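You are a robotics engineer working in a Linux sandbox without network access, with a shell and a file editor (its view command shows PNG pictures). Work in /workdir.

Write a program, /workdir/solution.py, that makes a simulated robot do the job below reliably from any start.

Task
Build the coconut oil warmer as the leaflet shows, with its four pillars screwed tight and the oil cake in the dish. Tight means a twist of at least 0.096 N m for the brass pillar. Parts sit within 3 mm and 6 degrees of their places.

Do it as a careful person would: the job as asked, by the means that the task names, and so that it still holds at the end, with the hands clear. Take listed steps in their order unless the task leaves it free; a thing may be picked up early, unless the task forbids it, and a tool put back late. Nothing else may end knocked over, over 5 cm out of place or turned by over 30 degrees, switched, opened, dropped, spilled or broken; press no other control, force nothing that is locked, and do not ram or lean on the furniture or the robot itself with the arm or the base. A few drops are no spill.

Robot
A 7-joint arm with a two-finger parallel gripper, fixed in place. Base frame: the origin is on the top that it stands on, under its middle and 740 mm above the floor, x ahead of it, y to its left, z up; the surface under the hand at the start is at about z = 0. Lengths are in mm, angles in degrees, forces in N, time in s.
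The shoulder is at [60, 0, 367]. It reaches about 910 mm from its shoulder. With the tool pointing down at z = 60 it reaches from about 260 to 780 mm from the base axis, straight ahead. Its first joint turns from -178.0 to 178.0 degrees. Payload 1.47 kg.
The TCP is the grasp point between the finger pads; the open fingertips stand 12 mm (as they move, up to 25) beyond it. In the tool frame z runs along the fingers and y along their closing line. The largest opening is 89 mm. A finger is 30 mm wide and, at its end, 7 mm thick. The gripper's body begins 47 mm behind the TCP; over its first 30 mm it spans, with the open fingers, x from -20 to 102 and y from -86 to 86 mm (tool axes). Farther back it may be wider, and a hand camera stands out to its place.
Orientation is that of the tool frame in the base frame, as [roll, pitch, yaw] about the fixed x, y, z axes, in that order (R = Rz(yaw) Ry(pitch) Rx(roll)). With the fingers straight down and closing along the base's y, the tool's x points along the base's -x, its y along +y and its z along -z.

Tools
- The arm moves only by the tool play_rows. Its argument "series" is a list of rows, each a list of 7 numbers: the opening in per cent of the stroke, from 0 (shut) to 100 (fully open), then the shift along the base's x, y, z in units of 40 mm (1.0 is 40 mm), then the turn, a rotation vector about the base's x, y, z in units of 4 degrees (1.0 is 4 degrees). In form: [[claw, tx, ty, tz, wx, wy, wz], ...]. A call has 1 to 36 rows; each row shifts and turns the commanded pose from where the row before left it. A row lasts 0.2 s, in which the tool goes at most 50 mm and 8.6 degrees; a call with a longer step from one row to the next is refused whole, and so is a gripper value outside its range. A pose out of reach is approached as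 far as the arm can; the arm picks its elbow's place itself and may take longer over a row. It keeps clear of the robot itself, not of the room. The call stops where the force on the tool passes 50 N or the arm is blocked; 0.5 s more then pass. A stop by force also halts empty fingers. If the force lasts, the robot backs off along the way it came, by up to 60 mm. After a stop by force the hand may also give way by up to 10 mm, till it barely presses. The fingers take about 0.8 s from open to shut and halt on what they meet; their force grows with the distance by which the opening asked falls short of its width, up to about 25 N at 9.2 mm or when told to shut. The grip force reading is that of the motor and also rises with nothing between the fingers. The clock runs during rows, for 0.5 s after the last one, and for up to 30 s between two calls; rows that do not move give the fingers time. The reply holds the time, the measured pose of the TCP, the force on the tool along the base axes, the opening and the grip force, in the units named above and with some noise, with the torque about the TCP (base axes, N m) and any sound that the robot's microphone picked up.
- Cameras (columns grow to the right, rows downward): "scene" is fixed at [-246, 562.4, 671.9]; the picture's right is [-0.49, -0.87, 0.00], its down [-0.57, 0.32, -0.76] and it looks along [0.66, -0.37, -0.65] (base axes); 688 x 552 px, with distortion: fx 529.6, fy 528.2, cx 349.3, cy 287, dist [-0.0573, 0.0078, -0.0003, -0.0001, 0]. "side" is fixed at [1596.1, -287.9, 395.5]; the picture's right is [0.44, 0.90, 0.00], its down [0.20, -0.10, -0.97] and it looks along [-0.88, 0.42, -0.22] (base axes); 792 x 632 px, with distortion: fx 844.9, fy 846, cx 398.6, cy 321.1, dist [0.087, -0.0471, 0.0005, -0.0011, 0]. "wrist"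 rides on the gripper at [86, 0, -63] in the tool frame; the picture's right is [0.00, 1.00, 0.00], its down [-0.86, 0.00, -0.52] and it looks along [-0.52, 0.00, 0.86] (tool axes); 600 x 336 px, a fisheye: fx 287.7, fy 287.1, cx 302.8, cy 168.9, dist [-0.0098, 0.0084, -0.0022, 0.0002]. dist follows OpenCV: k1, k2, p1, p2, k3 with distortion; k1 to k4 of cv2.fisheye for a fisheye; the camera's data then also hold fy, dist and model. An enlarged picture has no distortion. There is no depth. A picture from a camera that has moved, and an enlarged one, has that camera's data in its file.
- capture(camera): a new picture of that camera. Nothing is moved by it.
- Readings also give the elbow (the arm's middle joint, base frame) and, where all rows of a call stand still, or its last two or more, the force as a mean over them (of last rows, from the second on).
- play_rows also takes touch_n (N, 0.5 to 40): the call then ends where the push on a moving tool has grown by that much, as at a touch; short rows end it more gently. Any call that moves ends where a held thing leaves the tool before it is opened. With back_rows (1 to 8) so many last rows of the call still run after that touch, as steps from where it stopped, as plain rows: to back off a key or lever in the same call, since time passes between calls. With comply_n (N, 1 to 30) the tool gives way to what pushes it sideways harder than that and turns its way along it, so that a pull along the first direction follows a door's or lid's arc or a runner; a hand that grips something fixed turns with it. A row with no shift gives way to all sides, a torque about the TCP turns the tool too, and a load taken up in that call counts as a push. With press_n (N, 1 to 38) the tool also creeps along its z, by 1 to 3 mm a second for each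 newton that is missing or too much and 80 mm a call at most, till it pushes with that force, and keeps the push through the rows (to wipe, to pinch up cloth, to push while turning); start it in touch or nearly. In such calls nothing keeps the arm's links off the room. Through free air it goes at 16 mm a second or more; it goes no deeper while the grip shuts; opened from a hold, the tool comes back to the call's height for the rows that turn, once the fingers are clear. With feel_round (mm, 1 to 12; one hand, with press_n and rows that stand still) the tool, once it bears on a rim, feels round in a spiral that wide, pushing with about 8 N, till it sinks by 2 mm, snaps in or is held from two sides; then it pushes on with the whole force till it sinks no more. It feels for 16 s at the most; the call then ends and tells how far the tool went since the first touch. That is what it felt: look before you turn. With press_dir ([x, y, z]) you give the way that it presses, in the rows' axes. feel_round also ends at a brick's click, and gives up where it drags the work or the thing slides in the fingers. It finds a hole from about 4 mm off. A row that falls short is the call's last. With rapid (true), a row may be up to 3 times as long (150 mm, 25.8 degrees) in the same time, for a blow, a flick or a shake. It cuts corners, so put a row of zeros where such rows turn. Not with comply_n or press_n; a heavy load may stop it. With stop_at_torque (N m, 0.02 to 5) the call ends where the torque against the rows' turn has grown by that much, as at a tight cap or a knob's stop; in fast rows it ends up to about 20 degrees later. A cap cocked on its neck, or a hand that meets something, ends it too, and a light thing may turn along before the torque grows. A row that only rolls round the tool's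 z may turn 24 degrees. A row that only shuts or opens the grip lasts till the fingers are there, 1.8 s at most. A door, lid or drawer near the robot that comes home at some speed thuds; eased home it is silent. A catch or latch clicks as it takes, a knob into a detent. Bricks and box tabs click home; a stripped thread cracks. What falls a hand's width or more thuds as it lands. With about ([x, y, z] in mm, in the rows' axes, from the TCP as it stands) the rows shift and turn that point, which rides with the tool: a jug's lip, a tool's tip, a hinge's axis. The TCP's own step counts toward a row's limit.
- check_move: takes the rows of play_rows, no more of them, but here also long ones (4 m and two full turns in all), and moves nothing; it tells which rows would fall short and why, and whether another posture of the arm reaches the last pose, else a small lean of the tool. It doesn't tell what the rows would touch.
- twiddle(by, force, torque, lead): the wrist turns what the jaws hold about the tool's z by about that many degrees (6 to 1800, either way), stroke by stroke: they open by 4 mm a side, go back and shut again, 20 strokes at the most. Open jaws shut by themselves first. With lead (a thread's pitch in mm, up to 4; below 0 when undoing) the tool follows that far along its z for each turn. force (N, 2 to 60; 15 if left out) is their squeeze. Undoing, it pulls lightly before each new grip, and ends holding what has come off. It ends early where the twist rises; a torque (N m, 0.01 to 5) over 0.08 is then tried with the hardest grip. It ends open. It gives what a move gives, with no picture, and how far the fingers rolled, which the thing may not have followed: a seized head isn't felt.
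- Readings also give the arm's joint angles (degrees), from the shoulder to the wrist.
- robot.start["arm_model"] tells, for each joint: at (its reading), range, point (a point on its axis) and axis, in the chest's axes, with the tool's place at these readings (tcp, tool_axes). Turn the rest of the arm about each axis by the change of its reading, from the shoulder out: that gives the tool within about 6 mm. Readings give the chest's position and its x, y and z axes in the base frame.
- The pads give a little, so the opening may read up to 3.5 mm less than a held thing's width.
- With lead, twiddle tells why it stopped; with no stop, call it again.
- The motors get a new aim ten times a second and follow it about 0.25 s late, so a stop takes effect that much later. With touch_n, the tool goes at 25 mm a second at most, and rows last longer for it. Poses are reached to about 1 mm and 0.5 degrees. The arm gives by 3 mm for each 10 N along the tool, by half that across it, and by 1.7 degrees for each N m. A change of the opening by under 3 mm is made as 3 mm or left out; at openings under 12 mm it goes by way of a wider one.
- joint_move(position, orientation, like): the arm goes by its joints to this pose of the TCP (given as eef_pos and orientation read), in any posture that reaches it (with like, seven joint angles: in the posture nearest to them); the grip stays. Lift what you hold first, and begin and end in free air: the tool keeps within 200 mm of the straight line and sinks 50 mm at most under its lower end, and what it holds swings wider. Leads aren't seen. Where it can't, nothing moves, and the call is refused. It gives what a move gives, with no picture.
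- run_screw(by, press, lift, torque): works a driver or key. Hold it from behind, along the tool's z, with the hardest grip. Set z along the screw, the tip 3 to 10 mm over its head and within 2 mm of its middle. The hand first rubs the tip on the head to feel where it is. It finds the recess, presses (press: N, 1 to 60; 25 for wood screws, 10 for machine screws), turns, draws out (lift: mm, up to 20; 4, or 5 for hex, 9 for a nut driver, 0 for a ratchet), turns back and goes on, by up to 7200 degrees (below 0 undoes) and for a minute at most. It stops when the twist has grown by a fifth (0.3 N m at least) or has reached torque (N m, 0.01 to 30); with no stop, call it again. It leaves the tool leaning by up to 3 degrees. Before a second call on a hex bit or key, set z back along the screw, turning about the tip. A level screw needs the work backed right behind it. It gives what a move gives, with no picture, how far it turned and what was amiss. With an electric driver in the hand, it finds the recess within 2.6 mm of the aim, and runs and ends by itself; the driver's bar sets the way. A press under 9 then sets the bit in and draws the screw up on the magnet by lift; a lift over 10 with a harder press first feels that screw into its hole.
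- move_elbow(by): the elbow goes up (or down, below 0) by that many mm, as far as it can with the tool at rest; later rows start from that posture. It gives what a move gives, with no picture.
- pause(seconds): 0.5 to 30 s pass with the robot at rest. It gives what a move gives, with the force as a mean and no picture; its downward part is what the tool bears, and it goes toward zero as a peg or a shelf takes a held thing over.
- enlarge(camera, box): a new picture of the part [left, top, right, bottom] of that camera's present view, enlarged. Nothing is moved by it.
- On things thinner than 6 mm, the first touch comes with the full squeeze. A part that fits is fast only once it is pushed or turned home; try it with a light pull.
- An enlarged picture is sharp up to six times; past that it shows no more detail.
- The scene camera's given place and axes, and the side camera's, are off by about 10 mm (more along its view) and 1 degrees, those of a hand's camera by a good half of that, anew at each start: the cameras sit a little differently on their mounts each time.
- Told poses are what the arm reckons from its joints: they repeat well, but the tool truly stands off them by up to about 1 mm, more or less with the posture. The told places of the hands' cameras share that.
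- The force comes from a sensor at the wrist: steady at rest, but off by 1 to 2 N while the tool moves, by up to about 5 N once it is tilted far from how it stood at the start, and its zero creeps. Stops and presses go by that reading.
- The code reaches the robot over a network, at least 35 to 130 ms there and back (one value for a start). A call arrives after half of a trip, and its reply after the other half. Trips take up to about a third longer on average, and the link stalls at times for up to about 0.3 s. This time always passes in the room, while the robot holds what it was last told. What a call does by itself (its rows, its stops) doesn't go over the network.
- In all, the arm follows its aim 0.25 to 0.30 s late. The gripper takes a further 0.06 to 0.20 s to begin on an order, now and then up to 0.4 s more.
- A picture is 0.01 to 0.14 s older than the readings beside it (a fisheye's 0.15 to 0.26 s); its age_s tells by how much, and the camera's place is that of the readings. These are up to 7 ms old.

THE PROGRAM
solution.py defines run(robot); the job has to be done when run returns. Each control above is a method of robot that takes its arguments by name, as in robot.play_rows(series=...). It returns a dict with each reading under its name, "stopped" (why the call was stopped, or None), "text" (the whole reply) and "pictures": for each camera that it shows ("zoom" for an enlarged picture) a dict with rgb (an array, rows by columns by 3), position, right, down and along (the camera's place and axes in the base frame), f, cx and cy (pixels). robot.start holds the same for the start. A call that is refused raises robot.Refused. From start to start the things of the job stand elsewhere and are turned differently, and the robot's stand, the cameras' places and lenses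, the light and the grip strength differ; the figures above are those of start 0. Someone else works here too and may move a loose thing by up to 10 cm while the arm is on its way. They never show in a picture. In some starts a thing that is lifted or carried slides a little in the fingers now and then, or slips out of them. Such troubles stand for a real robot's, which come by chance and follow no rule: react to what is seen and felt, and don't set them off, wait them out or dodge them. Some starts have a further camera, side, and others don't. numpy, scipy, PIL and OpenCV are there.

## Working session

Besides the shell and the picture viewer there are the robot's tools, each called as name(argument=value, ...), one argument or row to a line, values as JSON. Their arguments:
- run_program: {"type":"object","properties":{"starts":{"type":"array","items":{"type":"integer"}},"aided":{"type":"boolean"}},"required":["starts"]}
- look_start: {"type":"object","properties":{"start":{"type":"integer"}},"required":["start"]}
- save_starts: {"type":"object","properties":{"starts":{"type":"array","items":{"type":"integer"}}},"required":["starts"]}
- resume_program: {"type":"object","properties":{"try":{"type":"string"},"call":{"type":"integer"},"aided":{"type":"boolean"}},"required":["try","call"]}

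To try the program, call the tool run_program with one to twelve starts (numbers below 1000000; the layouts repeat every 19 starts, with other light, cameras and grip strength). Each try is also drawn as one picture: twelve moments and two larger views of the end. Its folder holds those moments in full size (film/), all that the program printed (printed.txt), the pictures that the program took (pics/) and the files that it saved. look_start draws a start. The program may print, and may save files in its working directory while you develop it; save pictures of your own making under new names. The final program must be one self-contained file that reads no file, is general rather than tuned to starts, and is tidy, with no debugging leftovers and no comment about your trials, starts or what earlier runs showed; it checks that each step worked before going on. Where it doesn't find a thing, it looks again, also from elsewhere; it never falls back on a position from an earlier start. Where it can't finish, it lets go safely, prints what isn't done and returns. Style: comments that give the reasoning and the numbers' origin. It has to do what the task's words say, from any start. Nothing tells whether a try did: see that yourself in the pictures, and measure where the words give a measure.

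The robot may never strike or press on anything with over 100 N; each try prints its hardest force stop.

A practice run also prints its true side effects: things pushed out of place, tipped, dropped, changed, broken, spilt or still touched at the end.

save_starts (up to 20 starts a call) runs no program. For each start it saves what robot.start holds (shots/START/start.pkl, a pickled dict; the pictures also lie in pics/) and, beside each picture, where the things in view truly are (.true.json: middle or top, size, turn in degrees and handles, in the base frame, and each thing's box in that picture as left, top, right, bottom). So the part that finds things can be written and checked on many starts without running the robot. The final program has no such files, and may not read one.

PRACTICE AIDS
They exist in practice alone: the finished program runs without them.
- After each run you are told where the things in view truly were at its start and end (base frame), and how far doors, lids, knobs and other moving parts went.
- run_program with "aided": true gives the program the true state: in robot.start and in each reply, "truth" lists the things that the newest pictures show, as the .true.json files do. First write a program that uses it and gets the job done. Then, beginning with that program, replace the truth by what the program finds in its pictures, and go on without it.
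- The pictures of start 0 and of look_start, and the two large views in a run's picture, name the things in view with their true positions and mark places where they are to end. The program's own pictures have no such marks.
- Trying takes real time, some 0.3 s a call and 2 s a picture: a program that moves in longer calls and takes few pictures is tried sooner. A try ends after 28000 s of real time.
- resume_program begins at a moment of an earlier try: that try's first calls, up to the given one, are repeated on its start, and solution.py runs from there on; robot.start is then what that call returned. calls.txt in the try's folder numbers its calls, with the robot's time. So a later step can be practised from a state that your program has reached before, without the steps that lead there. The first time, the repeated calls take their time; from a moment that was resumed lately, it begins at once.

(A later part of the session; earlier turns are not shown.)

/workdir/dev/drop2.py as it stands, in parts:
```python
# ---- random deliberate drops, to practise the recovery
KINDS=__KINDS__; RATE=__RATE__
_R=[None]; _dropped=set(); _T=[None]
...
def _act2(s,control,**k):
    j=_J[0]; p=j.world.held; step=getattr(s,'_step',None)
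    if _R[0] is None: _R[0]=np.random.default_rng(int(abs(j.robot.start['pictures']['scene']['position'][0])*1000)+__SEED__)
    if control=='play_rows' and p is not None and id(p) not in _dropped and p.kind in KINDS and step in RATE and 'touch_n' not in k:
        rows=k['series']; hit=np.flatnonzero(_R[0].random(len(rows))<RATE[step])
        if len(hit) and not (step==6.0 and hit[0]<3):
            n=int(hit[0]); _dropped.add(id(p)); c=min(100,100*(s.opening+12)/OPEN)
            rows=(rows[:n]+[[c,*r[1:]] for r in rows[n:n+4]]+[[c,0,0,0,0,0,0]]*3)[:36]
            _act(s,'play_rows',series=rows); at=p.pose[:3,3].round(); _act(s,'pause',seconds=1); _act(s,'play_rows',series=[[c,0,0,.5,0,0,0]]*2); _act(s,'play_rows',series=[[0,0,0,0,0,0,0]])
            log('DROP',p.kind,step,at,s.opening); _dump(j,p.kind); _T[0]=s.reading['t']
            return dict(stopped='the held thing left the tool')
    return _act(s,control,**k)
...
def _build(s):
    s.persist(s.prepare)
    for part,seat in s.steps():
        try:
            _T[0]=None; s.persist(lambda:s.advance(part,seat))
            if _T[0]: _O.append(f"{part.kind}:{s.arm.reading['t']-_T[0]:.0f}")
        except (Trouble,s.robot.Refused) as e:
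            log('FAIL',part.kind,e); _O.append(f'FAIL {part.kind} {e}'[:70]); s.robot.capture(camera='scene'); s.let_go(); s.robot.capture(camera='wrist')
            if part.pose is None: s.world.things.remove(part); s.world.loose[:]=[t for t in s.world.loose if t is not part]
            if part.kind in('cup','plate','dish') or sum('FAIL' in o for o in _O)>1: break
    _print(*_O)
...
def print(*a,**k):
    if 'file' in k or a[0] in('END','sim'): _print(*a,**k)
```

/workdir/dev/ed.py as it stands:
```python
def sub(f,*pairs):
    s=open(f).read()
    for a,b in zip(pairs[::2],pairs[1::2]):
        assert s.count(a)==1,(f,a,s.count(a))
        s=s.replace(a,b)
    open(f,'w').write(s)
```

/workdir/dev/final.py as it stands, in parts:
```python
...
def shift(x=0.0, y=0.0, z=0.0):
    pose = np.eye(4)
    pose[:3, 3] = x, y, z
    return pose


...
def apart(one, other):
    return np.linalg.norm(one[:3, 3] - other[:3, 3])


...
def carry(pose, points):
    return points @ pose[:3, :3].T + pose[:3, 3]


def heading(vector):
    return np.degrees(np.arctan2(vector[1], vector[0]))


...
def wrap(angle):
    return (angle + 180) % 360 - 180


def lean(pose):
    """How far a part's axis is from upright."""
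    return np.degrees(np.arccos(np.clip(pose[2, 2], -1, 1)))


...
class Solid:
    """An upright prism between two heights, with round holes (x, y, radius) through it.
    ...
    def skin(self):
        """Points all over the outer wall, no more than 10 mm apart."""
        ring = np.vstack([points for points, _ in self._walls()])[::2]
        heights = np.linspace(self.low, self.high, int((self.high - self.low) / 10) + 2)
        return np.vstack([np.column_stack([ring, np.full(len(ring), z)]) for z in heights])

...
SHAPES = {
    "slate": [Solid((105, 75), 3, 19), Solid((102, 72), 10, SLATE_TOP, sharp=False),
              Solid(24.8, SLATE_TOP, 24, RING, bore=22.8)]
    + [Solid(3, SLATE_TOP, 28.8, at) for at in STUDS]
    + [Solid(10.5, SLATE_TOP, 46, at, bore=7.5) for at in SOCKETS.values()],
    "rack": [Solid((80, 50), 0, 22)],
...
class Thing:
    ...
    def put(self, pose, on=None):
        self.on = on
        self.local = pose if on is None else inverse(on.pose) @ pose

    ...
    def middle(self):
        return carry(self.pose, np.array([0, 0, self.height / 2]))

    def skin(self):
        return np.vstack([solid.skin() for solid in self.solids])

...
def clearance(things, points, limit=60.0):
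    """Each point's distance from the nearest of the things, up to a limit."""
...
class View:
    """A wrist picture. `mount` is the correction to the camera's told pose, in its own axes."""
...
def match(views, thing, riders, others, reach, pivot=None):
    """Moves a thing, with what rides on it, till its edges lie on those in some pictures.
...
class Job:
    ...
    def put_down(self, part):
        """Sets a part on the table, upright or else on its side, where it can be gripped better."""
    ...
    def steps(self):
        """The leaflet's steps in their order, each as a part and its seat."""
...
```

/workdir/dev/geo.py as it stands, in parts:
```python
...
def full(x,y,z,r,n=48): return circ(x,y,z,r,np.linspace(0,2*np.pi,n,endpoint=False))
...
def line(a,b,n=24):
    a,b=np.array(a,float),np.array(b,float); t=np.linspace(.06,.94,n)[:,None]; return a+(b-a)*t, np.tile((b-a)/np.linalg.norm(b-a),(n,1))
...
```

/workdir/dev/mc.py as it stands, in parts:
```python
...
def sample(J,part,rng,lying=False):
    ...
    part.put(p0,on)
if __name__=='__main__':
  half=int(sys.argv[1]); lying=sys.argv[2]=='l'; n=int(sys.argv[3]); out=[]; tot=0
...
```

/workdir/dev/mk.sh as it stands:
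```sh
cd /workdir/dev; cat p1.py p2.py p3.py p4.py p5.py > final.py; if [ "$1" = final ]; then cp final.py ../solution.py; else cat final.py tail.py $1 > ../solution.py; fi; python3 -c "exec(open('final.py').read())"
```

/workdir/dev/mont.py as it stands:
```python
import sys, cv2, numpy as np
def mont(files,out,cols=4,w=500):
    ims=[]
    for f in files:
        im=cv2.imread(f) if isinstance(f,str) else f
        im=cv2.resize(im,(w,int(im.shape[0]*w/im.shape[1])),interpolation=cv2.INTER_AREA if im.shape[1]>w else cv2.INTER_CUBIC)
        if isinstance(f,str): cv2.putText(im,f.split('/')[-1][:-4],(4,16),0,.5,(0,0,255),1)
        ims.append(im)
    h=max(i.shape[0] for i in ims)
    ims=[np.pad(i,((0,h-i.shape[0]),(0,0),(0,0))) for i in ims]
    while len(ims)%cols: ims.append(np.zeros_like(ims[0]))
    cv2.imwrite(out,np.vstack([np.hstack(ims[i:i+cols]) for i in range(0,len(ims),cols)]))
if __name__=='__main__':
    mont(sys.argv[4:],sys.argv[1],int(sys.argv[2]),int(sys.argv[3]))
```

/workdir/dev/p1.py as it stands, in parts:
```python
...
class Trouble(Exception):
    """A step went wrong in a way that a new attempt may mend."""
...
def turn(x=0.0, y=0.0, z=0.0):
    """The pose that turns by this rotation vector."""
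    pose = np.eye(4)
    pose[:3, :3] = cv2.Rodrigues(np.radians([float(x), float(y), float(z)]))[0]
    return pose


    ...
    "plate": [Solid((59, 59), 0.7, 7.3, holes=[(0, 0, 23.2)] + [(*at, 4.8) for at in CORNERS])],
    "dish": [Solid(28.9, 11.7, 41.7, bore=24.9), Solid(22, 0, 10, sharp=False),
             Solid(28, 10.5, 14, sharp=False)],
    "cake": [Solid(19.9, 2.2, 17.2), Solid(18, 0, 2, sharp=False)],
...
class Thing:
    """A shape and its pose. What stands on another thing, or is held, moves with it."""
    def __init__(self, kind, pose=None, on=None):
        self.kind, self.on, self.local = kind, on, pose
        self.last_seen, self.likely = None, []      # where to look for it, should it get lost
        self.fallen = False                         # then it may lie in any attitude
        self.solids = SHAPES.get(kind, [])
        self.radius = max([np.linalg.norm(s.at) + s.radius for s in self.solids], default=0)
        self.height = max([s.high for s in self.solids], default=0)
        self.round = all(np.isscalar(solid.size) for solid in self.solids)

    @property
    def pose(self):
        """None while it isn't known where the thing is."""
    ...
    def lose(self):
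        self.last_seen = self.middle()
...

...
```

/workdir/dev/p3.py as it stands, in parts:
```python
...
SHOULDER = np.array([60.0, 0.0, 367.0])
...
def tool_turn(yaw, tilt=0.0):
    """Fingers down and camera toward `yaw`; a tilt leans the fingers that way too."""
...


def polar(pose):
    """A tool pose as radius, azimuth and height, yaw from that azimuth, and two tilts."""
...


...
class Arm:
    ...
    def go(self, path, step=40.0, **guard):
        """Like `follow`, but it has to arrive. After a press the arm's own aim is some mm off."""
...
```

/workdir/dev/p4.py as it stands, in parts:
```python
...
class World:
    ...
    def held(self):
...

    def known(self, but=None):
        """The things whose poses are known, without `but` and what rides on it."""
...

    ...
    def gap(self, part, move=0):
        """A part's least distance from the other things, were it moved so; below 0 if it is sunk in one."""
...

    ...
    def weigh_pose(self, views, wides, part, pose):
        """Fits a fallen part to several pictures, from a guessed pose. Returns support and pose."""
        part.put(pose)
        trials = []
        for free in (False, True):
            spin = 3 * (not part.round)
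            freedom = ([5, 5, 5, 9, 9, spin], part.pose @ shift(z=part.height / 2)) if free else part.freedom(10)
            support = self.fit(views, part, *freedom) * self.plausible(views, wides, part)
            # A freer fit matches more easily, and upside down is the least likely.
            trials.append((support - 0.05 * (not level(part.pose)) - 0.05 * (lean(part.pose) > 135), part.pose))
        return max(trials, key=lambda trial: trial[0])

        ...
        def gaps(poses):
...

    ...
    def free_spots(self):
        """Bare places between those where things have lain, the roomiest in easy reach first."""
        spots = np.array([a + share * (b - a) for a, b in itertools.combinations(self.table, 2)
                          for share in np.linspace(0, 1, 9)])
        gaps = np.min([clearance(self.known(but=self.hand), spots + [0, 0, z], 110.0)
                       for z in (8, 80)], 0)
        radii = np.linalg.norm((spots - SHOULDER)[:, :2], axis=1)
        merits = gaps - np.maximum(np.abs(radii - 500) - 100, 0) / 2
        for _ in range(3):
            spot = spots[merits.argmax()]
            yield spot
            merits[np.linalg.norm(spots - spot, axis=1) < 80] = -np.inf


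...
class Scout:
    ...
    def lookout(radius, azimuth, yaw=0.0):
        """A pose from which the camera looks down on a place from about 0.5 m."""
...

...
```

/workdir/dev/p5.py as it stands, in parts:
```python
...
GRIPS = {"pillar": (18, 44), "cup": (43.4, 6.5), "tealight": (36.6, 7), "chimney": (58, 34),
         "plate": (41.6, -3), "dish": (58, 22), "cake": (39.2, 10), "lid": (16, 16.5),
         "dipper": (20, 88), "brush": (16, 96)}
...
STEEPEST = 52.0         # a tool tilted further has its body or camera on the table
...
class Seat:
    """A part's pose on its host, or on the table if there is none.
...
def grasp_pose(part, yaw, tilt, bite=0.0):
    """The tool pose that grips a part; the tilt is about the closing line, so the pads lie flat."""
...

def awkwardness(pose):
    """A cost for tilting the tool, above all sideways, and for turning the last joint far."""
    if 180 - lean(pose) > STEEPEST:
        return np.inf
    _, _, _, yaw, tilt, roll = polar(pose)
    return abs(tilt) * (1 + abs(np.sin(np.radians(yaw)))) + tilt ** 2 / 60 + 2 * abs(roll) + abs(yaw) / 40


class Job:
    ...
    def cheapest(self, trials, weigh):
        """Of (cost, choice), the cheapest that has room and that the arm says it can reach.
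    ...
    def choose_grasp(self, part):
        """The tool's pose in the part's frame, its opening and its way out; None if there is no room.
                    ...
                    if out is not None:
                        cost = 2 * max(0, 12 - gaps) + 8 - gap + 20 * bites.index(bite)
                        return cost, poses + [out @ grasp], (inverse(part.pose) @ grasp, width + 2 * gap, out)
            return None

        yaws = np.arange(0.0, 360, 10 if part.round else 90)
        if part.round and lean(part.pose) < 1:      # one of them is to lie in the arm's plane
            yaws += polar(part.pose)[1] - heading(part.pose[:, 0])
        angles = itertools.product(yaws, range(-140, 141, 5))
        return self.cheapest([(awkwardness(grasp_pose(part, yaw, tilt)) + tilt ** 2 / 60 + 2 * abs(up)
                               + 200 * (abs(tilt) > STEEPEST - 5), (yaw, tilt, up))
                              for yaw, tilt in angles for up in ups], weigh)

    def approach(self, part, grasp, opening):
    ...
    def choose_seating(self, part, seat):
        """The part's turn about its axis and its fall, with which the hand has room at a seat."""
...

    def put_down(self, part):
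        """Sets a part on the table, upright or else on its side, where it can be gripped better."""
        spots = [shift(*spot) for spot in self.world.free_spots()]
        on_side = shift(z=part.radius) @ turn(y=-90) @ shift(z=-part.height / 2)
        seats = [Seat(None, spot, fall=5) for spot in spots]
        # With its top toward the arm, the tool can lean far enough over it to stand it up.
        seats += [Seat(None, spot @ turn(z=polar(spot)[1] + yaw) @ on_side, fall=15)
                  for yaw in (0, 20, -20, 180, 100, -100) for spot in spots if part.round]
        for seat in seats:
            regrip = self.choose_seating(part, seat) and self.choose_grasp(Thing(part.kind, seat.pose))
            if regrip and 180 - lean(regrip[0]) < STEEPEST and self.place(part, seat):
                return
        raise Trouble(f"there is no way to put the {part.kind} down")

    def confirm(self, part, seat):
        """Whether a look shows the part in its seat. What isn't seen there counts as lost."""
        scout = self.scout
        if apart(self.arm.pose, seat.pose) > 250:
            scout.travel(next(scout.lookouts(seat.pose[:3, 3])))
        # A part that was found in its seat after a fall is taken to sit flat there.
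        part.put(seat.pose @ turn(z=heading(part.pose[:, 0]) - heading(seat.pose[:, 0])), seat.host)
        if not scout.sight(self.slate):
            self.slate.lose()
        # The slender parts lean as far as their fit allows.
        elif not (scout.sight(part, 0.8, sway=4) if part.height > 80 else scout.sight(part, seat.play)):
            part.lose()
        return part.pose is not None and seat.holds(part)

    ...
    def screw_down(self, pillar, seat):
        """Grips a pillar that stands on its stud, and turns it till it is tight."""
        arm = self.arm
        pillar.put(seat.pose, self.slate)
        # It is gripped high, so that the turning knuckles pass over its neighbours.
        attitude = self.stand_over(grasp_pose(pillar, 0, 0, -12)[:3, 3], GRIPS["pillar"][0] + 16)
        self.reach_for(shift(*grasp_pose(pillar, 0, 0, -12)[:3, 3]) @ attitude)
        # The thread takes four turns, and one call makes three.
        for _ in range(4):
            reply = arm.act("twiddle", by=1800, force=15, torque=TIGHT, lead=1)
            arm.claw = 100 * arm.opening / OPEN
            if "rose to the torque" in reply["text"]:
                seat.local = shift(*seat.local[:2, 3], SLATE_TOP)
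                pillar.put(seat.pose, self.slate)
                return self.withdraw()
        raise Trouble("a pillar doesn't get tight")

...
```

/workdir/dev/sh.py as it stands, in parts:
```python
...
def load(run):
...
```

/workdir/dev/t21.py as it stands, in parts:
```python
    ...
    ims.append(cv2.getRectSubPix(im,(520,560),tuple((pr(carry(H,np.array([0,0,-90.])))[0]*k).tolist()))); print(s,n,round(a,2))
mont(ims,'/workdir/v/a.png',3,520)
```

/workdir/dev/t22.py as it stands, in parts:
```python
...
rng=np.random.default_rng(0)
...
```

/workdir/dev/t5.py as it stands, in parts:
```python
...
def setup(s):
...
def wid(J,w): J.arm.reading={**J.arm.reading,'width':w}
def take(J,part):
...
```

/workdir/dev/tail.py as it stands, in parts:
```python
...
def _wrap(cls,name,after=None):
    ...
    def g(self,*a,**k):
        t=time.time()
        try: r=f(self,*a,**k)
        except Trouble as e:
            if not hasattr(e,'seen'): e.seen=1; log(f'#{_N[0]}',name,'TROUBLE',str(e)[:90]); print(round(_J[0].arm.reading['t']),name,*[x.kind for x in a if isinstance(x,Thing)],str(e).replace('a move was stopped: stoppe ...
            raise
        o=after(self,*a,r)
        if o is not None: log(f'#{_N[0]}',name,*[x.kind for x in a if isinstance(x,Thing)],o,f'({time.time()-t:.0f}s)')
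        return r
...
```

```bash
cd /workdir/dev; cat > mc3.py <<'EOF'
from mc import *
import warnings; warnings.simplefilter('ignore')
def flow(J,part,seat):
    o=''
    def place(part,seat):
        r=put(J,part,[seat]); J._o=f"DOWN(L{lean(part.pose):.0f}){r} "; return r is not None
    J.place=place
    for _ in range(3):
        try: o+=take(J,part)
        except Trouble: return o+'NOGRASP'
        r=put(J,part,[seat])
        if r is not None: return o+r
        try: J.put_down(part); o+=J._o
        except Trouble: return o+'NOPUT'
    return o+'NOEND'
def prep(s,k):
    J=setup(s); st=J.steps()
    for part,seat in st[:k]: part.put(seat.pose if part.kind!='pillar' else shift(z=-4)@seat.pose,seat.host)
    return J,*st[k]
if __name__=='__main__':
  half=int(sys.argv[1]); out=[]; tot=0; rel=0
  if sys.argv[2]=='again': C=pickle.load(open(f'mc3_{half}.pkl','rb'))
  else:
    C=[]; rng=np.random.default_rng(int(sys.argv[2])*2+half)
    for _ in range(int(sys.argv[3])):
        s=rng.choice(list(S)); k=rng.choice([0,1,2,3,4,5,6,8,9,11,12]); J,part,seat=prep(s,k)
        if part.pose is None: continue
        sample(J,part,rng,True); C.append((s,k,part.pose))
  for s,k,P in C:
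    J,part,seat=prep(s,k); part.put(P); m=part.middle(); tot+=1
    near=min(J.world.known(but=part),key=lambda t:clearance([t],carry(P,part.skin())).min()); g=clearance([near],carry(P,part.skin())).min()
    J.arm.go([J.scout.lookout(*polar(P)[:2])]); wid(J,88); t=time.time(); o=flow(J,part,seat); rel+='DOWN' in o
    if 'NO' in o or time.time()-t>40:
        print(s,k,part.kind,f"r{polar(shift(*m))[0]:.0f} top{wrap(heading(P[:,2])-polar(P)[1]):.0f} {near.kind}{g:.0f}",o,f'{time.time()-t:.0f}s',flush=True); out.append((s,k,P))
  print(len(out),'of',tot,'relays',rel)
  if sys.argv[2]!='again': pickle.dump(out,open(f'mc3_{half}.pkl','wb'))
EOF
(timeout 560 python3 mc3.py 0 0 60 > a.txt 2>&1 & timeout 560 python3 mc3.py 1 0 60 > b.txt 2>&1; wait; cat a.txt b.txt)
```

```text
16 8 dish r535 top158 slate1 (t10,y-23)DOWN(L90) (t45,y0)DOWN(L90) (t45,y0)DOWN(L90) NOEND 3s
0 8 dish r327 top131 rack0 (t14,y-53)DOWN(L90) (t45,y0)DOWN(L90) (t45,y0)DOWN(L90) NOEND 4s
roll8 18 12 brush r576 top-128 slate1 NOGRASP 9s
12 4 cup r544 top158 slate60 (t45,y-22)DOWN(L90) (t45,y0)DOWN(L90) (t45,y0)DOWN(L90) NOEND 3s
roll40 15 8 dish r636 top67 slate0 (t14,y68)g3DOWN(L90) (t45,y20)DOWN(L90) (t45,y0)DOWN(L90) NOEND 4s
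6 5 tealight r671 top-178 plate12 (t45,y2)g5DOWN(L90) (t46,y10)DOWN(L90) (t46,y10)DOWN(L90) NOEND 5s
18 12 brush r400 top-37 slate0 NOGRASP 5s
roll8 roll8 3 3 pillar r517 top158 rack0 (t22,y-18)g4nDOWN(L90) (t45,y0) 40s
roll32 roll40 4 9 cake r420 top90 slate60 (t15,y89)DOWN(L90) (t45,y-79)DOWN(L90) (t45,y-79)DOWN(L90) NOEND 6s
6 9 cake r113 top80 stand0 NOGRASP 1s
6 9 cake r262 top63 slate60 (t45,y60)DOWN(L90) (t45,y-79)DOWN(L90) (t45,y-79)DOWN(L90) NOEND 10s
roll40 13 3 pillar r600 top-130 rack0 (t20,y49)g4DOWN(L90) (t45,y0)DOWN(L90) (t45,y0)DOWN(L90) NOEND 22s
roll8 roll40 4 9 cake r235 top180 stand28 NOGRASP 1s
13 8 dish r428 top-3 leaflet1 (t38,y-17)DOWN(L90) (t45,y20)DOWN(L90) (t45,y0)DOWN(L90) NOEND 5s
16 4 cup r588 top-53 slate60 (t20,y-52)DOWN(L90) (t45,y20)DOWN(L90) (t45,y0)DOWN(L90) NOEND 3s
13 9 cake r664 top-87 slate60 (t15,y-87)DOWN(L90) (t45,y20)DOWN(L90) (t45,y0)DOWN(L90) NOEND 6s
11 5 tealight r532 top37 slate1 (t36,y29)g3DOWN(L90)f2 (t45,y20)DOWN(L90) (t45,y-0)DOWN(L90) NOEND 15s
16 4 cup r207 top-112 slate60 (t10,y70)DOWN(L90) (t45,y0)DOWN(L90) (t45,y0)DOWN(L90) NOEND 3s
13 3 pillar r464 top-132 slate0 DOWN(L90) (t45,y0)DOWN(L90) (t45,y0)DOWN(L90) NOEND 5s
10 9 cake r682 top147 rack40 (t5,y-33)DOWN(L90) (t45,y0)DOWN(L90) (t45,y0)DOWN(L90) NOEND 5s
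10 5 tealight r561 top116 slate60 (t46,y-55)DOWN(L90) (t45,y0)DOWN(L90) (t45,y0)DOWN(L90) NOEND 7s
17 5 tealight r365 top130 slate28 DOWN(L90) (t46,y10)DOWN(L90) (t46,y10)DOWN(L90) NOEND 4s
roll16 roll32 12 5 tealight r124 top35 stand9 NOGRASP 1s
roll16 18 4 cup r498 top-82 slate1 (t10,y-81)g4DOWN(L90) (t46,y30)DOWN(L90) (t45,y0)DOWN(L90) NOEND 4s
12 8 dish r562 top158 slate25 (t48,y-42)g3DOWN(L90) (t45,y0)DOWN(L90) (t45,y0)DOWN(L90) NOEND 4s
0 9 cake r463 top62 leaflet1 NOGRASP 3s
17 9 cake r749 top-72 slate60 (t10,y-71)DOWN(L90) (t45,y20)DOWN(L90) (t46,y10)DOWN(L90) NOEND 6s
14 9 cake r505 top-179 slate60 (t45,y1)DOWN(L90) (t45,y0)DOWN(L90) (t45,y0)DOWN(L90) NOEND 7s
28 of 60 relays 45
9 5 tealight r308 top166 stand37 NOWAY1(t22,y-10)g4DOWN(L90) (t45,y0)DOWN(L90) (t45,y0)DOWN(L90) NOEND 7s
roll40 2 4 cup r370 top-29 lid31 (t45,y-28)DOWN(L90) (t45,y20)DOWN(L90) (t45,y0)DOWN(L90) NOEND 6s
8 12 brush r583 top106 slate0 NOGRASP 5s
7 4 cup r490 top141 slate1 (t25,y-44)g5DOWN(L90) (t45,y0)DOWN(L90) (t45,y0)DOWN(L90) NOEND 5s
roll40 7 4 cup r224 top-91 dish49 (t45,y91)DOWN(L90) (t45,y0)DOWN(L90) (t45,y0)DOWN(L90) NOEND 4s
13 4 cup r382 top-10 tealight4 (t45,y-9)DOWN(L90) (t45,y20)DOWN(L90) (t45,y0)DOWN(L90) NOEND 6s
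5 5 tealight r770 top21 slate60 (t18,y23)DOWN(L90) (t45,y20)DOWN(L90) (t45,y0)DOWN(L90) NOEND 4s
12 5 tealight r196 top128 stand31 NOGRASP 2s
6 5 tealight r636 top-3 plate0 (t20,y-2)g3DOWN(L90) (t50,y20)nDOWN(L90) (t46,y10)DOWN(L90) NOEND 6s
roll32 roll8 roll16 9 9 cake r500 top-13 rack10 (t28,y-21)g4DOWN(L90) (t46,y30)DOWN(L90) (t45,y0)DOWN(L90) NOEND 6s
11 8 dish r362 top-75 leaflet33 (t15,y108)DOWN(L90) (t45,y0)DOWN(L90) (t45,y0)DOWN(L90) NOEND 3s
16 8 dish r558 top-19 slate60 (t25,y-19)DOWN(L90) (t45,y20)DOWN(L90) (t45,y0)DOWN(L90) NOEND 3s
5 8 dish r417 top-148 rack1 DOWN(L90) (t45,y20)DOWN(L90) (t45,y0)DOWN(L90) NOEND 4s
0 5 tealight r604 top-29 plate1 (t32,y-19)g4DOWN(L90) (t45,y20)DOWN(L90) (t45,y0)DOWN(L90) NOEND 5s
roll32 10 6 chimney r175 top159 stand10 NOGRASP 1s
roll32 11 8 dish r594 top108 rack1 (t10,y-74)g3DOWN(L90) (t45,y0)DOWN(L90) (t45,y0)DOWN(L90) NOEND 4s
6 5 tealight r734 top-148 slate60 (t20,y32)DOWN(L90) (t46,y10)DOWN(L90) (t46,y10)DOWN(L90) NOEND 5s
roll16 17 of 60 relays 51
```

```bash
cd /workdir/dev; cat > e7.py <<'EOF'
from ed import sub
sub('p1.py','''        self.round = all(np.isscalar(solid.size) for solid in self.solids)
''','''        self.round = all(np.isscalar(solid.size) for solid in self.solids)
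        # From half the lean that would topple it, a part falls back on its foot.
        self.safe_lean = heading([self.height / 2, self.radius]) / 2
''')
sub('p5.py','''def awkwardness(pose):''','''def least_lean(part, grasp):
    """How far a part gripped so, in its own frame, still leans when the tool is as flat as can be."""
    camera_low = grasp[2, 0] < 0 and GRIPS[part.kind][1] < 30
    return 180 - lean(grasp) - (31 if camera_low else STEEPEST - 5)


def awkwardness(pose):''',
'''        angles = itertools.product(yaws, range(-140, 141, 5))
        return self.cheapest([(awkwardness(grasp_pose(part, yaw, tilt)) + tilt ** 2 / 60 + 2 * abs(up)
                               + 200 * (abs(tilt) > STEEPEST - 5), (yaw, tilt, up))
                              for yaw, tilt in angles for up in ups], weigh)
''','''        trials = []
        for yaw, tilt in itertools.product(yaws, range(-140, 141, 5)):
            left = least_lean(part, tool_turn(yaw, tilt))
            cost = awkwardness(grasp_pose(part, yaw, tilt)) + tilt ** 2 / 60
            cost += 40 * (left > 0) + 200 * (left > part.safe_lean)     # for each further grip that it takes
            trials += [(cost + 2 * abs(up), (yaw, tilt, up)) for up in ups]
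        return self.cheapest(trials, weigh)
''')
s=open('p5.py').read()
a=s.index('    def put_down'); b=s.index('    def confirm')
s=s[:a]+'''    def put_down(self, part):
        """Sets a part on the table where it can be gripped better.

        It goes on its foot, or nearly so, or else on its side: best with its top toward the arm.
        """
        spots = [shift(*spot) @ turn(z=polar(shift(*spot))[1]) for spot in self.world.free_spots()]
        attitudes = [(0, 0)] + [(share * part.safe_lean, yaw) for share in (0.5, 1) for yaw in (0, 180)]
        attitudes += [(90, yaw) for yaw in (180, 160, -160, 0, 90, -90) if part.round]
        for (angle, yaw), spot in itertools.product(attitudes, spots):
            def leaning(angle):
                aside, up = np.sin(np.radians(angle)) * np.array([-part.height / 2, part.radius])
                return spot @ turn(z=yaw) @ shift(aside, 0, up) @ turn(y=angle)

            seat, rest = Seat(None, leaning(angle), fall=5 + 10 * (angle == 90)), leaning(90 * (angle == 90))
            regrip = self.choose_seating(part, seat) and self.choose_grasp(Thing(part.kind, rest))
            if regrip and least_lean(part, regrip[0]) < part.safe_lean and self.place(part, seat):
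                if part is not self.world.held:
                    part.likely, part.fallen = [rest], True
                    part.lose()         # it is still to be seen how it has settled
                return
        raise Trouble(f"there is no way to put the {part.kind} down")

'''+s[b:]
open('p5.py','w').write(s)
sub('p4.py','''        merits = gaps - np.maximum(np.abs(radii - 500) - 100, 0) / 2
        for _ in range(3):
            spot = spots[merits.argmax()]
            yield spot
            merits[np.linalg.norm(spots - spot, axis=1) < 80] = -np.inf
''','''        # The tool leans outward more easily far from the shoulder, and inward near it.
        for radius in (520, 420, 520, 420):
            spot = spots[(gaps - np.maximum(np.abs(radii - radius) - 30, 0) / 2).argmax()]
            yield spot
            gaps[np.linalg.norm(spots - spot, axis=1) < 70] = -np.inf
''','the roomiest in easy reach first."""','roomy and in easy reach."""')
sub('mc3.py','try: J.put_down(part); o+=J._o','try: J.put_down(part); o+=J._o; part.put(part.likely[0])')
EOF
python3 e7.py && sh mk.sh && (timeout 560 python3 mc3.py 0 0 60 > a.txt 2>&1 & timeout 560 python3 mc3.py 1 0 60 > b.txt 2>&1; wait; cat a.txt b.txt)
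```

```text
roll8 18 12 brush r576 top-128 slate1 NOGRASP 9s
roll40 18 12 brush r400 top-37 slate0 NOGRASP 5s
roll8 roll8 roll32 roll40 6 9 cake r113 top80 stand0 NOGRASP 1s
roll40 roll8 roll40 4 9 cake r235 top180 stand28 NOGRASP 1s
10 5 tealight r561 top116 slate60 (t15,y116)DOWN(L90) (t18,y158)DOWN(L90) (t18,y158)DOWN(L90) NOEND 2s
roll16 roll32 12 5 tealight r124 top35 stand9 NOGRASP 1s
roll16 0 9 cake r463 top62 leaflet1 NOGRASP 3s
7 of 60 relays 43
9 5 tealight r308 top166 stand37 NOWAY1(t22,y-10)g4DOWN(L90) (t30,y0)DOWN(L32)f4 f2 7s
roll40 8 12 brush r583 top106 slate0 NOGRASP 4s
roll40 12 5 tealight r196 top128 stand31 NOGRASP 2s
roll32 roll8 roll16 roll32 10 6 chimney r175 top159 stand10 NOGRASP 1s
roll32 roll16 4 of 60 relays 48
```

```bash
cd /workdir/dev; cat > e8.py <<'EOF'
from ed import sub
sub('p5.py','fall=5 + 10 * (angle == 90))','fall=int(5 + angle / 6))')
sub('mc3.py','''k=rng.choice([0,1,2,3,4,5,6,8,9,11,12]);''','''k=rng.choice([4,5,8,10] if len(sys.argv)>4 else [0,1,2,3,4,5,6,8,9,11,12]);''',
'''sample(J,part,rng,True); C''','''sample(J,part,rng,True)
        if len(sys.argv)>4:
            part.put(shift(*part.middle()[:2],part.height)@turn(x=180))
            if J.world.gap(part)<0 or polar(part.pose)[0]<230: continue
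        C''','for _ in range(3):','for _ in range(4):')
EOF
python3 e8.py && sh mk.sh && (timeout 560 python3 mc3.py 0 1 80 > a.txt 2>&1 & timeout 560 python3 mc3.py 1 1 90 flip > b.txt 2>&1; wait; cat a.txt; echo; cat b.txt)
```

```text
roll40 roll40 roll24 roll40 roll8 roll40 15 0 pillar r751 top-14 rack1 NOGRASP 4s
4 12 brush r297 top-100 slate0 NOGRASP 6s
roll8 roll8 18 9 cake r575 top104 slate1 NOGRASP 15s
roll32 roll40 18 1 pillar r608 top-104 slate0 NOGRASP 14s
roll40 roll24 roll40 0 0 pillar r245 top-84 rack1 NOGRASP 12s
5 of 80 relays 58

12 8 dish r601 top-95 slate13 NOGRASP 1s
6 10 lid r798 top-102 slate60 NOGRASP 0s
13 5 tealight r367 top-142 slate2 NOGRASP 2s
6 8 dish r265 top-77 slate60 (t50,y-148)DOWN(L90)f6 (t22,y157)DOWN(L90) (t22,y157)DOWN(L90) (t22,y157)DOWN(L90) NOEND 5s
13 10 lid r329 top-163 rest23 NOGRASP 2s
2 10 lid r350 top-152 slate60 NOGRASP 2s
13 10 lid r291 top163 stand54 NOGRASP 1s
17 10 lid r290 top-80 slate20 NOGRASP 3s
0 4 cup r348 top-134 slate17 NOGRASP 2s
7 10 lid r707 top-109 slate60 NOGRASP 1s
15 10 lid r371 top-100 slate49 NOGRASP 2s
3 5 tealight r351 top-144 chimney2 NOGRASP 2s
6 8 dish r388 top-83 slate3 (t40,y86)g4DOWN(L90) (t20,y90)DOWN(L90) (t22,y157)DOWN(L90) (t22,y157)DOWN(L90) NOEND 8s
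14 10 lid r355 top-171 slate60 NOGRASP 1s
0 10 lid r790 top-115 rest55 NOGRASP 0s
13 10 lid r664 top-159 slate60 NOGRASP 1s
12 10 lid r347 top-110 rest8 NOGRASP 2s
11 10 lid r567 top-162 slate60 NOGRASP 1s
4 10 lid r503 top-128 rest18 NOGRASP 1s
19 of 71 relays 54
```

```bash
cd /workdir/dev; cat > t24.py <<'EOF'
from mc3 import *
C=pickle.load(open('mc3_0.pkl','rb')); ims=[]
for s,k,P in C:
    J,part,seat=prep(s,k); part.put(P); m=part.middle(); W=J.world
    g=np.mgrid[-160:160,-160:160].transpose(1,2,0)*1.0; im=np.full((320,320,3),255,np.uint8)
    for z in (5,15,25,45,70,100):
        pts=np.dstack([m[0]-g[...,0],m[1]-g[...,1],np.full((320,320),z)])
        im[clearance(W.known(but=part),pts,1.)<0]=220-2*z
    pts[...,2]=part.radius; im[clearance([part],pts,1.)<0]=(0,0,255)
    u=(SHOULDER-m)[:2]; u=u/np.linalg.norm(u)*60; cv2.line(im,(160,160),(int(160-u[1]),int(160-u[0])),(255,0,0)); ims.append(im)
cv2.imwrite('/workdir/v/a.png',np.hstack(ims))
EOF
python3 t24.py
```

```text
(no output)
```

View /workdir/v/a.png

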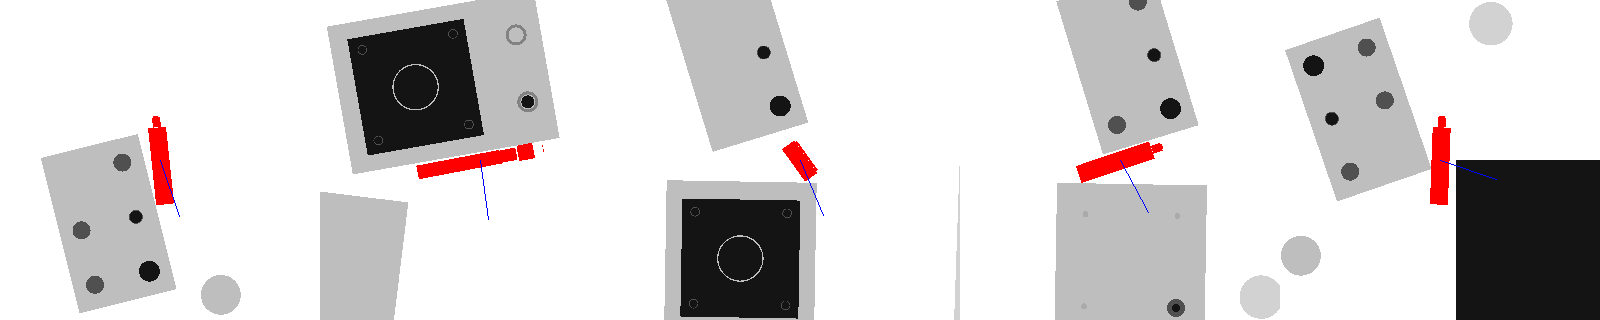

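```bash
cd /workdir/dev; cat sh.py; cat > t25.py <<'EOF'
exec(open('final.py').read())
import pickle,glob
np.set_printoptions(precision=2,suppress=True)
old=SHAPES['dish']
for run in sorted(glob.glob('../runs/025_start*'))[:6]+['../runs/026_start13']:
    D=pickle.load(open(run+'/fits.pkl','rb')); o=run[-7:]; n=0
    for d in D:
        for f in d['fits']:
            if f['kind']=='dish' and f['s']>.6 and not f['riders'] and (f['held'] or lean(f['p1'])>20 or f['reach'][0]==12) and n<4:
                v=View({**d['pic'],'rgb':cv2.imdecode(d['pic']['rgb'],1)},d['mount'],d['balls']); n+=1; o+=f" |{'H' if f['held'] else ''}L{lean(f['p1']):.0f}"
                for foot in (None,21.5,22,22.5):
                    SHAPES['dish']=old if foot is None else [old[0],Solid(foot,1,10),old[2]]
                    t=Thing('dish',f['p0']); s=match([v],t,[],[Thing(k,p) for k,p in f['others']],f['reach'],f['pivot']); o+=f" {s:.2f}/{apart(t.pose,f['p1']):.1f}"
    print(o)
EOF
python3 t25.py
```

```text
import sys,pickle,glob
exec(open('/workdir/dev/final.py').read())
from mont import mont
np.set_printoptions(precision=2,suppress=True,linewidth=170)
def load(run):
    D=pickle.load(open(glob.glob(f'/workdir/runs/{run}*')[0]+'/fits.pkl','rb')) if not run.endswith('pkl') else pickle.load(open(run,'rb'))
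    return D
def vw(d):
    p=dict(d['pic']); p['rgb']=cv2.imdecode(p['rgb'],1); return View(p,d['mount'],d['balls'])
def draw(v,things,others=[],k=2):
    im=cv2.resize(v.picture['rgb'][...,::-1],None,fx=k,fy=k,interpolation=cv2.INTER_CUBIC)
    if things:
      for u in v.project(v.outline(things,others)[0]): cv2.circle(im,(int((u[0]*k+(k-1)/2)*16),int((u[1]*k+(k-1)/2)*16)),40,(255,0,255),-1,cv2.LINE_AA,4)
    return im
TH=lambda L:[Thing(k,p) for k,p in L]
if __name__=='__main__':
    D={d['id']:d for d in load(sys.argv[1]+'/fits.pkl' if '/' in sys.argv[1] else sys.argv[1])}; ims=[]
    for i in sys.argv[4:]:
        d=D[int(i)]; f=d['fits'][-1] if d['fits'] else None
        im=draw(vw(d),[Thing(f['kind'],f['p1'])]+TH(f['riders']),TH(f['others'])) if f else draw(vw(d),[])
        cv2.putText(im,i,(10,50),0,1.6,(0,0,255),3); ims.append(im)
    mont(ims,'/workdir/v/a.png',int(sys.argv[2]),int(sys.argv[3]))
start14
start19 |L0 0.95/0.0 0.95/0.0 0.95/0.0 0.95/0.0 |HL1 0.94/0.0 0.94/0.0 0.88/0.0 0.86/0.0 |HL0 0.94/0.0 0.95/0.0 0.91/0.1 0.89/0.0
start21 |L0 1.00/0.0 1.00/0.0 1.00/0.0 1.00/0.0 |HL1 0.93/0.0 0.93/0.0 0.93/0.0 0.93/0.0 |HL0 0.92/0.0 0.92/0.0 0.92/0.0 0.92/0.0
start22 |L0 1.00/0.0 1.00/0.0 1.00/0.0 1.00/0.0 |HL1 0.91/0.0 0.91/0.0 0.91/0.0 0.91/0.0 |HL0 0.94/0.0 0.94/0.0 0.94/0.0 0.94/0.0
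start24 |L0 0.96/0.0 0.93/0.0 0.90/0.0 0.87/0.0 |L0 0.99/0.0 0.95/0.0 0.91/0.0 0.90/0.0 |HL0 0.87/0.0 0.89/1.5 0.80/1.4 0.75/1.2 |HL0 0.90/0.0 0.91/0.7 0.78/0.1 0.81/0.0
start25 |L0 0.99/0.0 0.93/0.0 0.90/0.0 0.89/0.0 |HL1 0.86/0.1 0.90/0.5 0.74/0.3 0.72/0.3 |HL1 0.90/0.0 0.84/0.2 0.78/0.1 0.73/1.2
start13 |L0 1.00/0.0 1.00/0.0 1.00/0.0 1.00/0.0 |HL0 0.98/0.0 0.98/0.0 0.95/0.0 0.97/0.1 |L90 0.75/0.3 0.83/0.7 0.60/0.2 0.77/0.5 |L90 0.68/0.0 0.68/0.0 0.68/0.0 0.68/0.0
```

```bash
cd /workdir/dev; sed -i 's/for foot in (None,21.5,22,22.5)/for foot in (None,(21.2,1),(21.5,2),(21.2,2),(21.2,3),(20.8,2))/; s/Solid(foot,1,10)/Solid(*foot,10)/; s/\[:6\]/[3:9]/' t25.py; python3 t25.py
```

```text
start22 |L0 1.00/0.0 1.00/0.0 1.00/0.0 1.00/0.0 1.00/0.0 1.00/0.0 |HL1 0.91/0.0 0.91/0.0 0.91/0.0 0.91/0.0 0.91/0.0 0.91/0.0 |HL0 0.94/0.0 0.94/0.0 0.94/0.0 0.94/0.0 0.94/0.0 0.94/0.0
start24 |L0 0.96/0.0 0.97/0.0 0.97/0.0 0.97/0.0 0.96/0.0 0.96/0.0 |L0 0.99/0.0 0.95/0.0 0.99/0.0 0.99/0.0 0.99/0.0 0.99/0.0 |HL0 0.87/0.0 0.87/0.3 0.88/0.1 0.85/0.5 0.75/0.2 0.86/1.1 |HL0 0.90/0.0 0.91/0.4 0.91/0.2 0.91/0.3 0.81/0.1 0.86/0.3
start25 |L0 0.99/0.0 0.94/0.0 0.97/0.0 0.99/0.0 0.97/0.0 0.98/0.0 |HL1 0.86/0.1 0.86/0.7 0.91/0.9 0.92/1.3 0.76/2.1 0.85/2.0 |HL1 0.90/0.0 0.91/0.6 0.87/1.3 0.86/1.6 0.73/1.4 0.82/2.0
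start35 |L0 0.97/0.0 0.97/0.0 0.97/0.0 0.97/0.0 0.97/0.0 0.97/0.0 |HL2 0.83/0.0 0.83/0.0 0.83/0.0 0.83/0.0 0.83/0.0 0.83/0.0 |HL2 0.97/0.0 0.97/0.0 0.97/0.0 0.97/0.0 0.97/0.0 0.97/0.0 |HL0 0.98/0.0 0.98/0.0 0.98/0.0 0.98/0.0 0.98/0.0 0.98/0.0
start36 |L0 0.99/0.0 0.99/0.0 0.99/0.0 0.99/0.0 0.99/0.0 0.99/0.0 |HL3 0.81/0.1 0.81/0.1 0.81/0.1 0.81/0.1 0.81/0.1 0.81/0.1 |HL0 0.84/0.1 0.84/0.1 0.84/0.1 0.84/0.1 0.84/0.1 0.84/0.1
start42 |L0 1.00/0.0 1.00/0.0 1.00/0.0 1.00/0.0 1.00/0.0 1.00/0.0 |HL0 0.93/0.0 0.93/0.0 0.93/0.0 0.93/0.0 0.93/0.0 0.93/0.0 |HL0 0.94/0.0 0.94/0.0 0.94/0.0 0.94/0.0 0.94/0.0 0.94/0.0
start13 |L0 1.00/0.0 1.00/0.0 1.00/0.0 1.00/0.0 1.00/0.0 1.00/0.0 |HL0 0.98/0.0 0.98/0.0 0.98/0.0 0.98/0.0 0.98/0.0 0.98/0.0 |L90 0.75/0.3 0.82/0.7 0.60/0.3 0.62/0.7 0.59/0.6 0.58/0.6 |L90 0.68/0.0 0.68/0.0 0.68/0.0 0.68/0.0 0.68/0.0 0.68/0.0
```

```bash
cd /workdir/dev; cat > e9.py <<'EOF'
from ed import sub
sub('p1.py','''    "dish": [Solid(28.9, 11.7, 41.7, bore=24.9), Solid(22, 0, 10, sharp=False),
             Solid(28, 10.5, 14, sharp=False)],''','''    "dish": [Solid(28.9, 11.7, 41.7, bore=24.9), Solid(21.5, 1.2, 10), Solid(28, 10.5, 14, sharp=False)],''')
sub('drop2.py',"            if part.pose is None: s.world","            if s.world.held: s.world.held.lose()\n            if part.pose is None: s.world")
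EOF
python3 e9.py; cat fl.py; sed 's/__KINDS__/list(GRIPS)/; s/__RATE__/{6.0:1\/40,32.0:1\/14,15.0:1\/15}/; s/__SEED__/1/' drop2.py > x.py; sh mk.sh x.py
```

```text
import sys,re
# prints the log from each failing drop to its FAIL, without fit lines, repeats folded
for run in sys.argv[2:]:
    L=open(f'/workdir/runs/{run}/log.txt').read().split('\n'); print('==',run)
    for i,l in enumerate(L):
        if ' FAIL ' in l:
            j=max(k for k in range(i) if ' DROP ' in L[k] or ' DONE ' in L[k] or ' FAIL ' in L[k] or 'prepare' in L[k])
            out=[re.sub(r' +',' ',re.sub(r'\(\d+s\)|; the commanded.*','',x))[:150] for x in L[j:i+1] if ' fit ' not in x and 'ELBOW' not in x]
            n=int(sys.argv[1]); print('\n'.join(out if len(out)<=n+3 else out[:n]+[f'... {len(out)-n-3} more']+out[-3:])); print()
```

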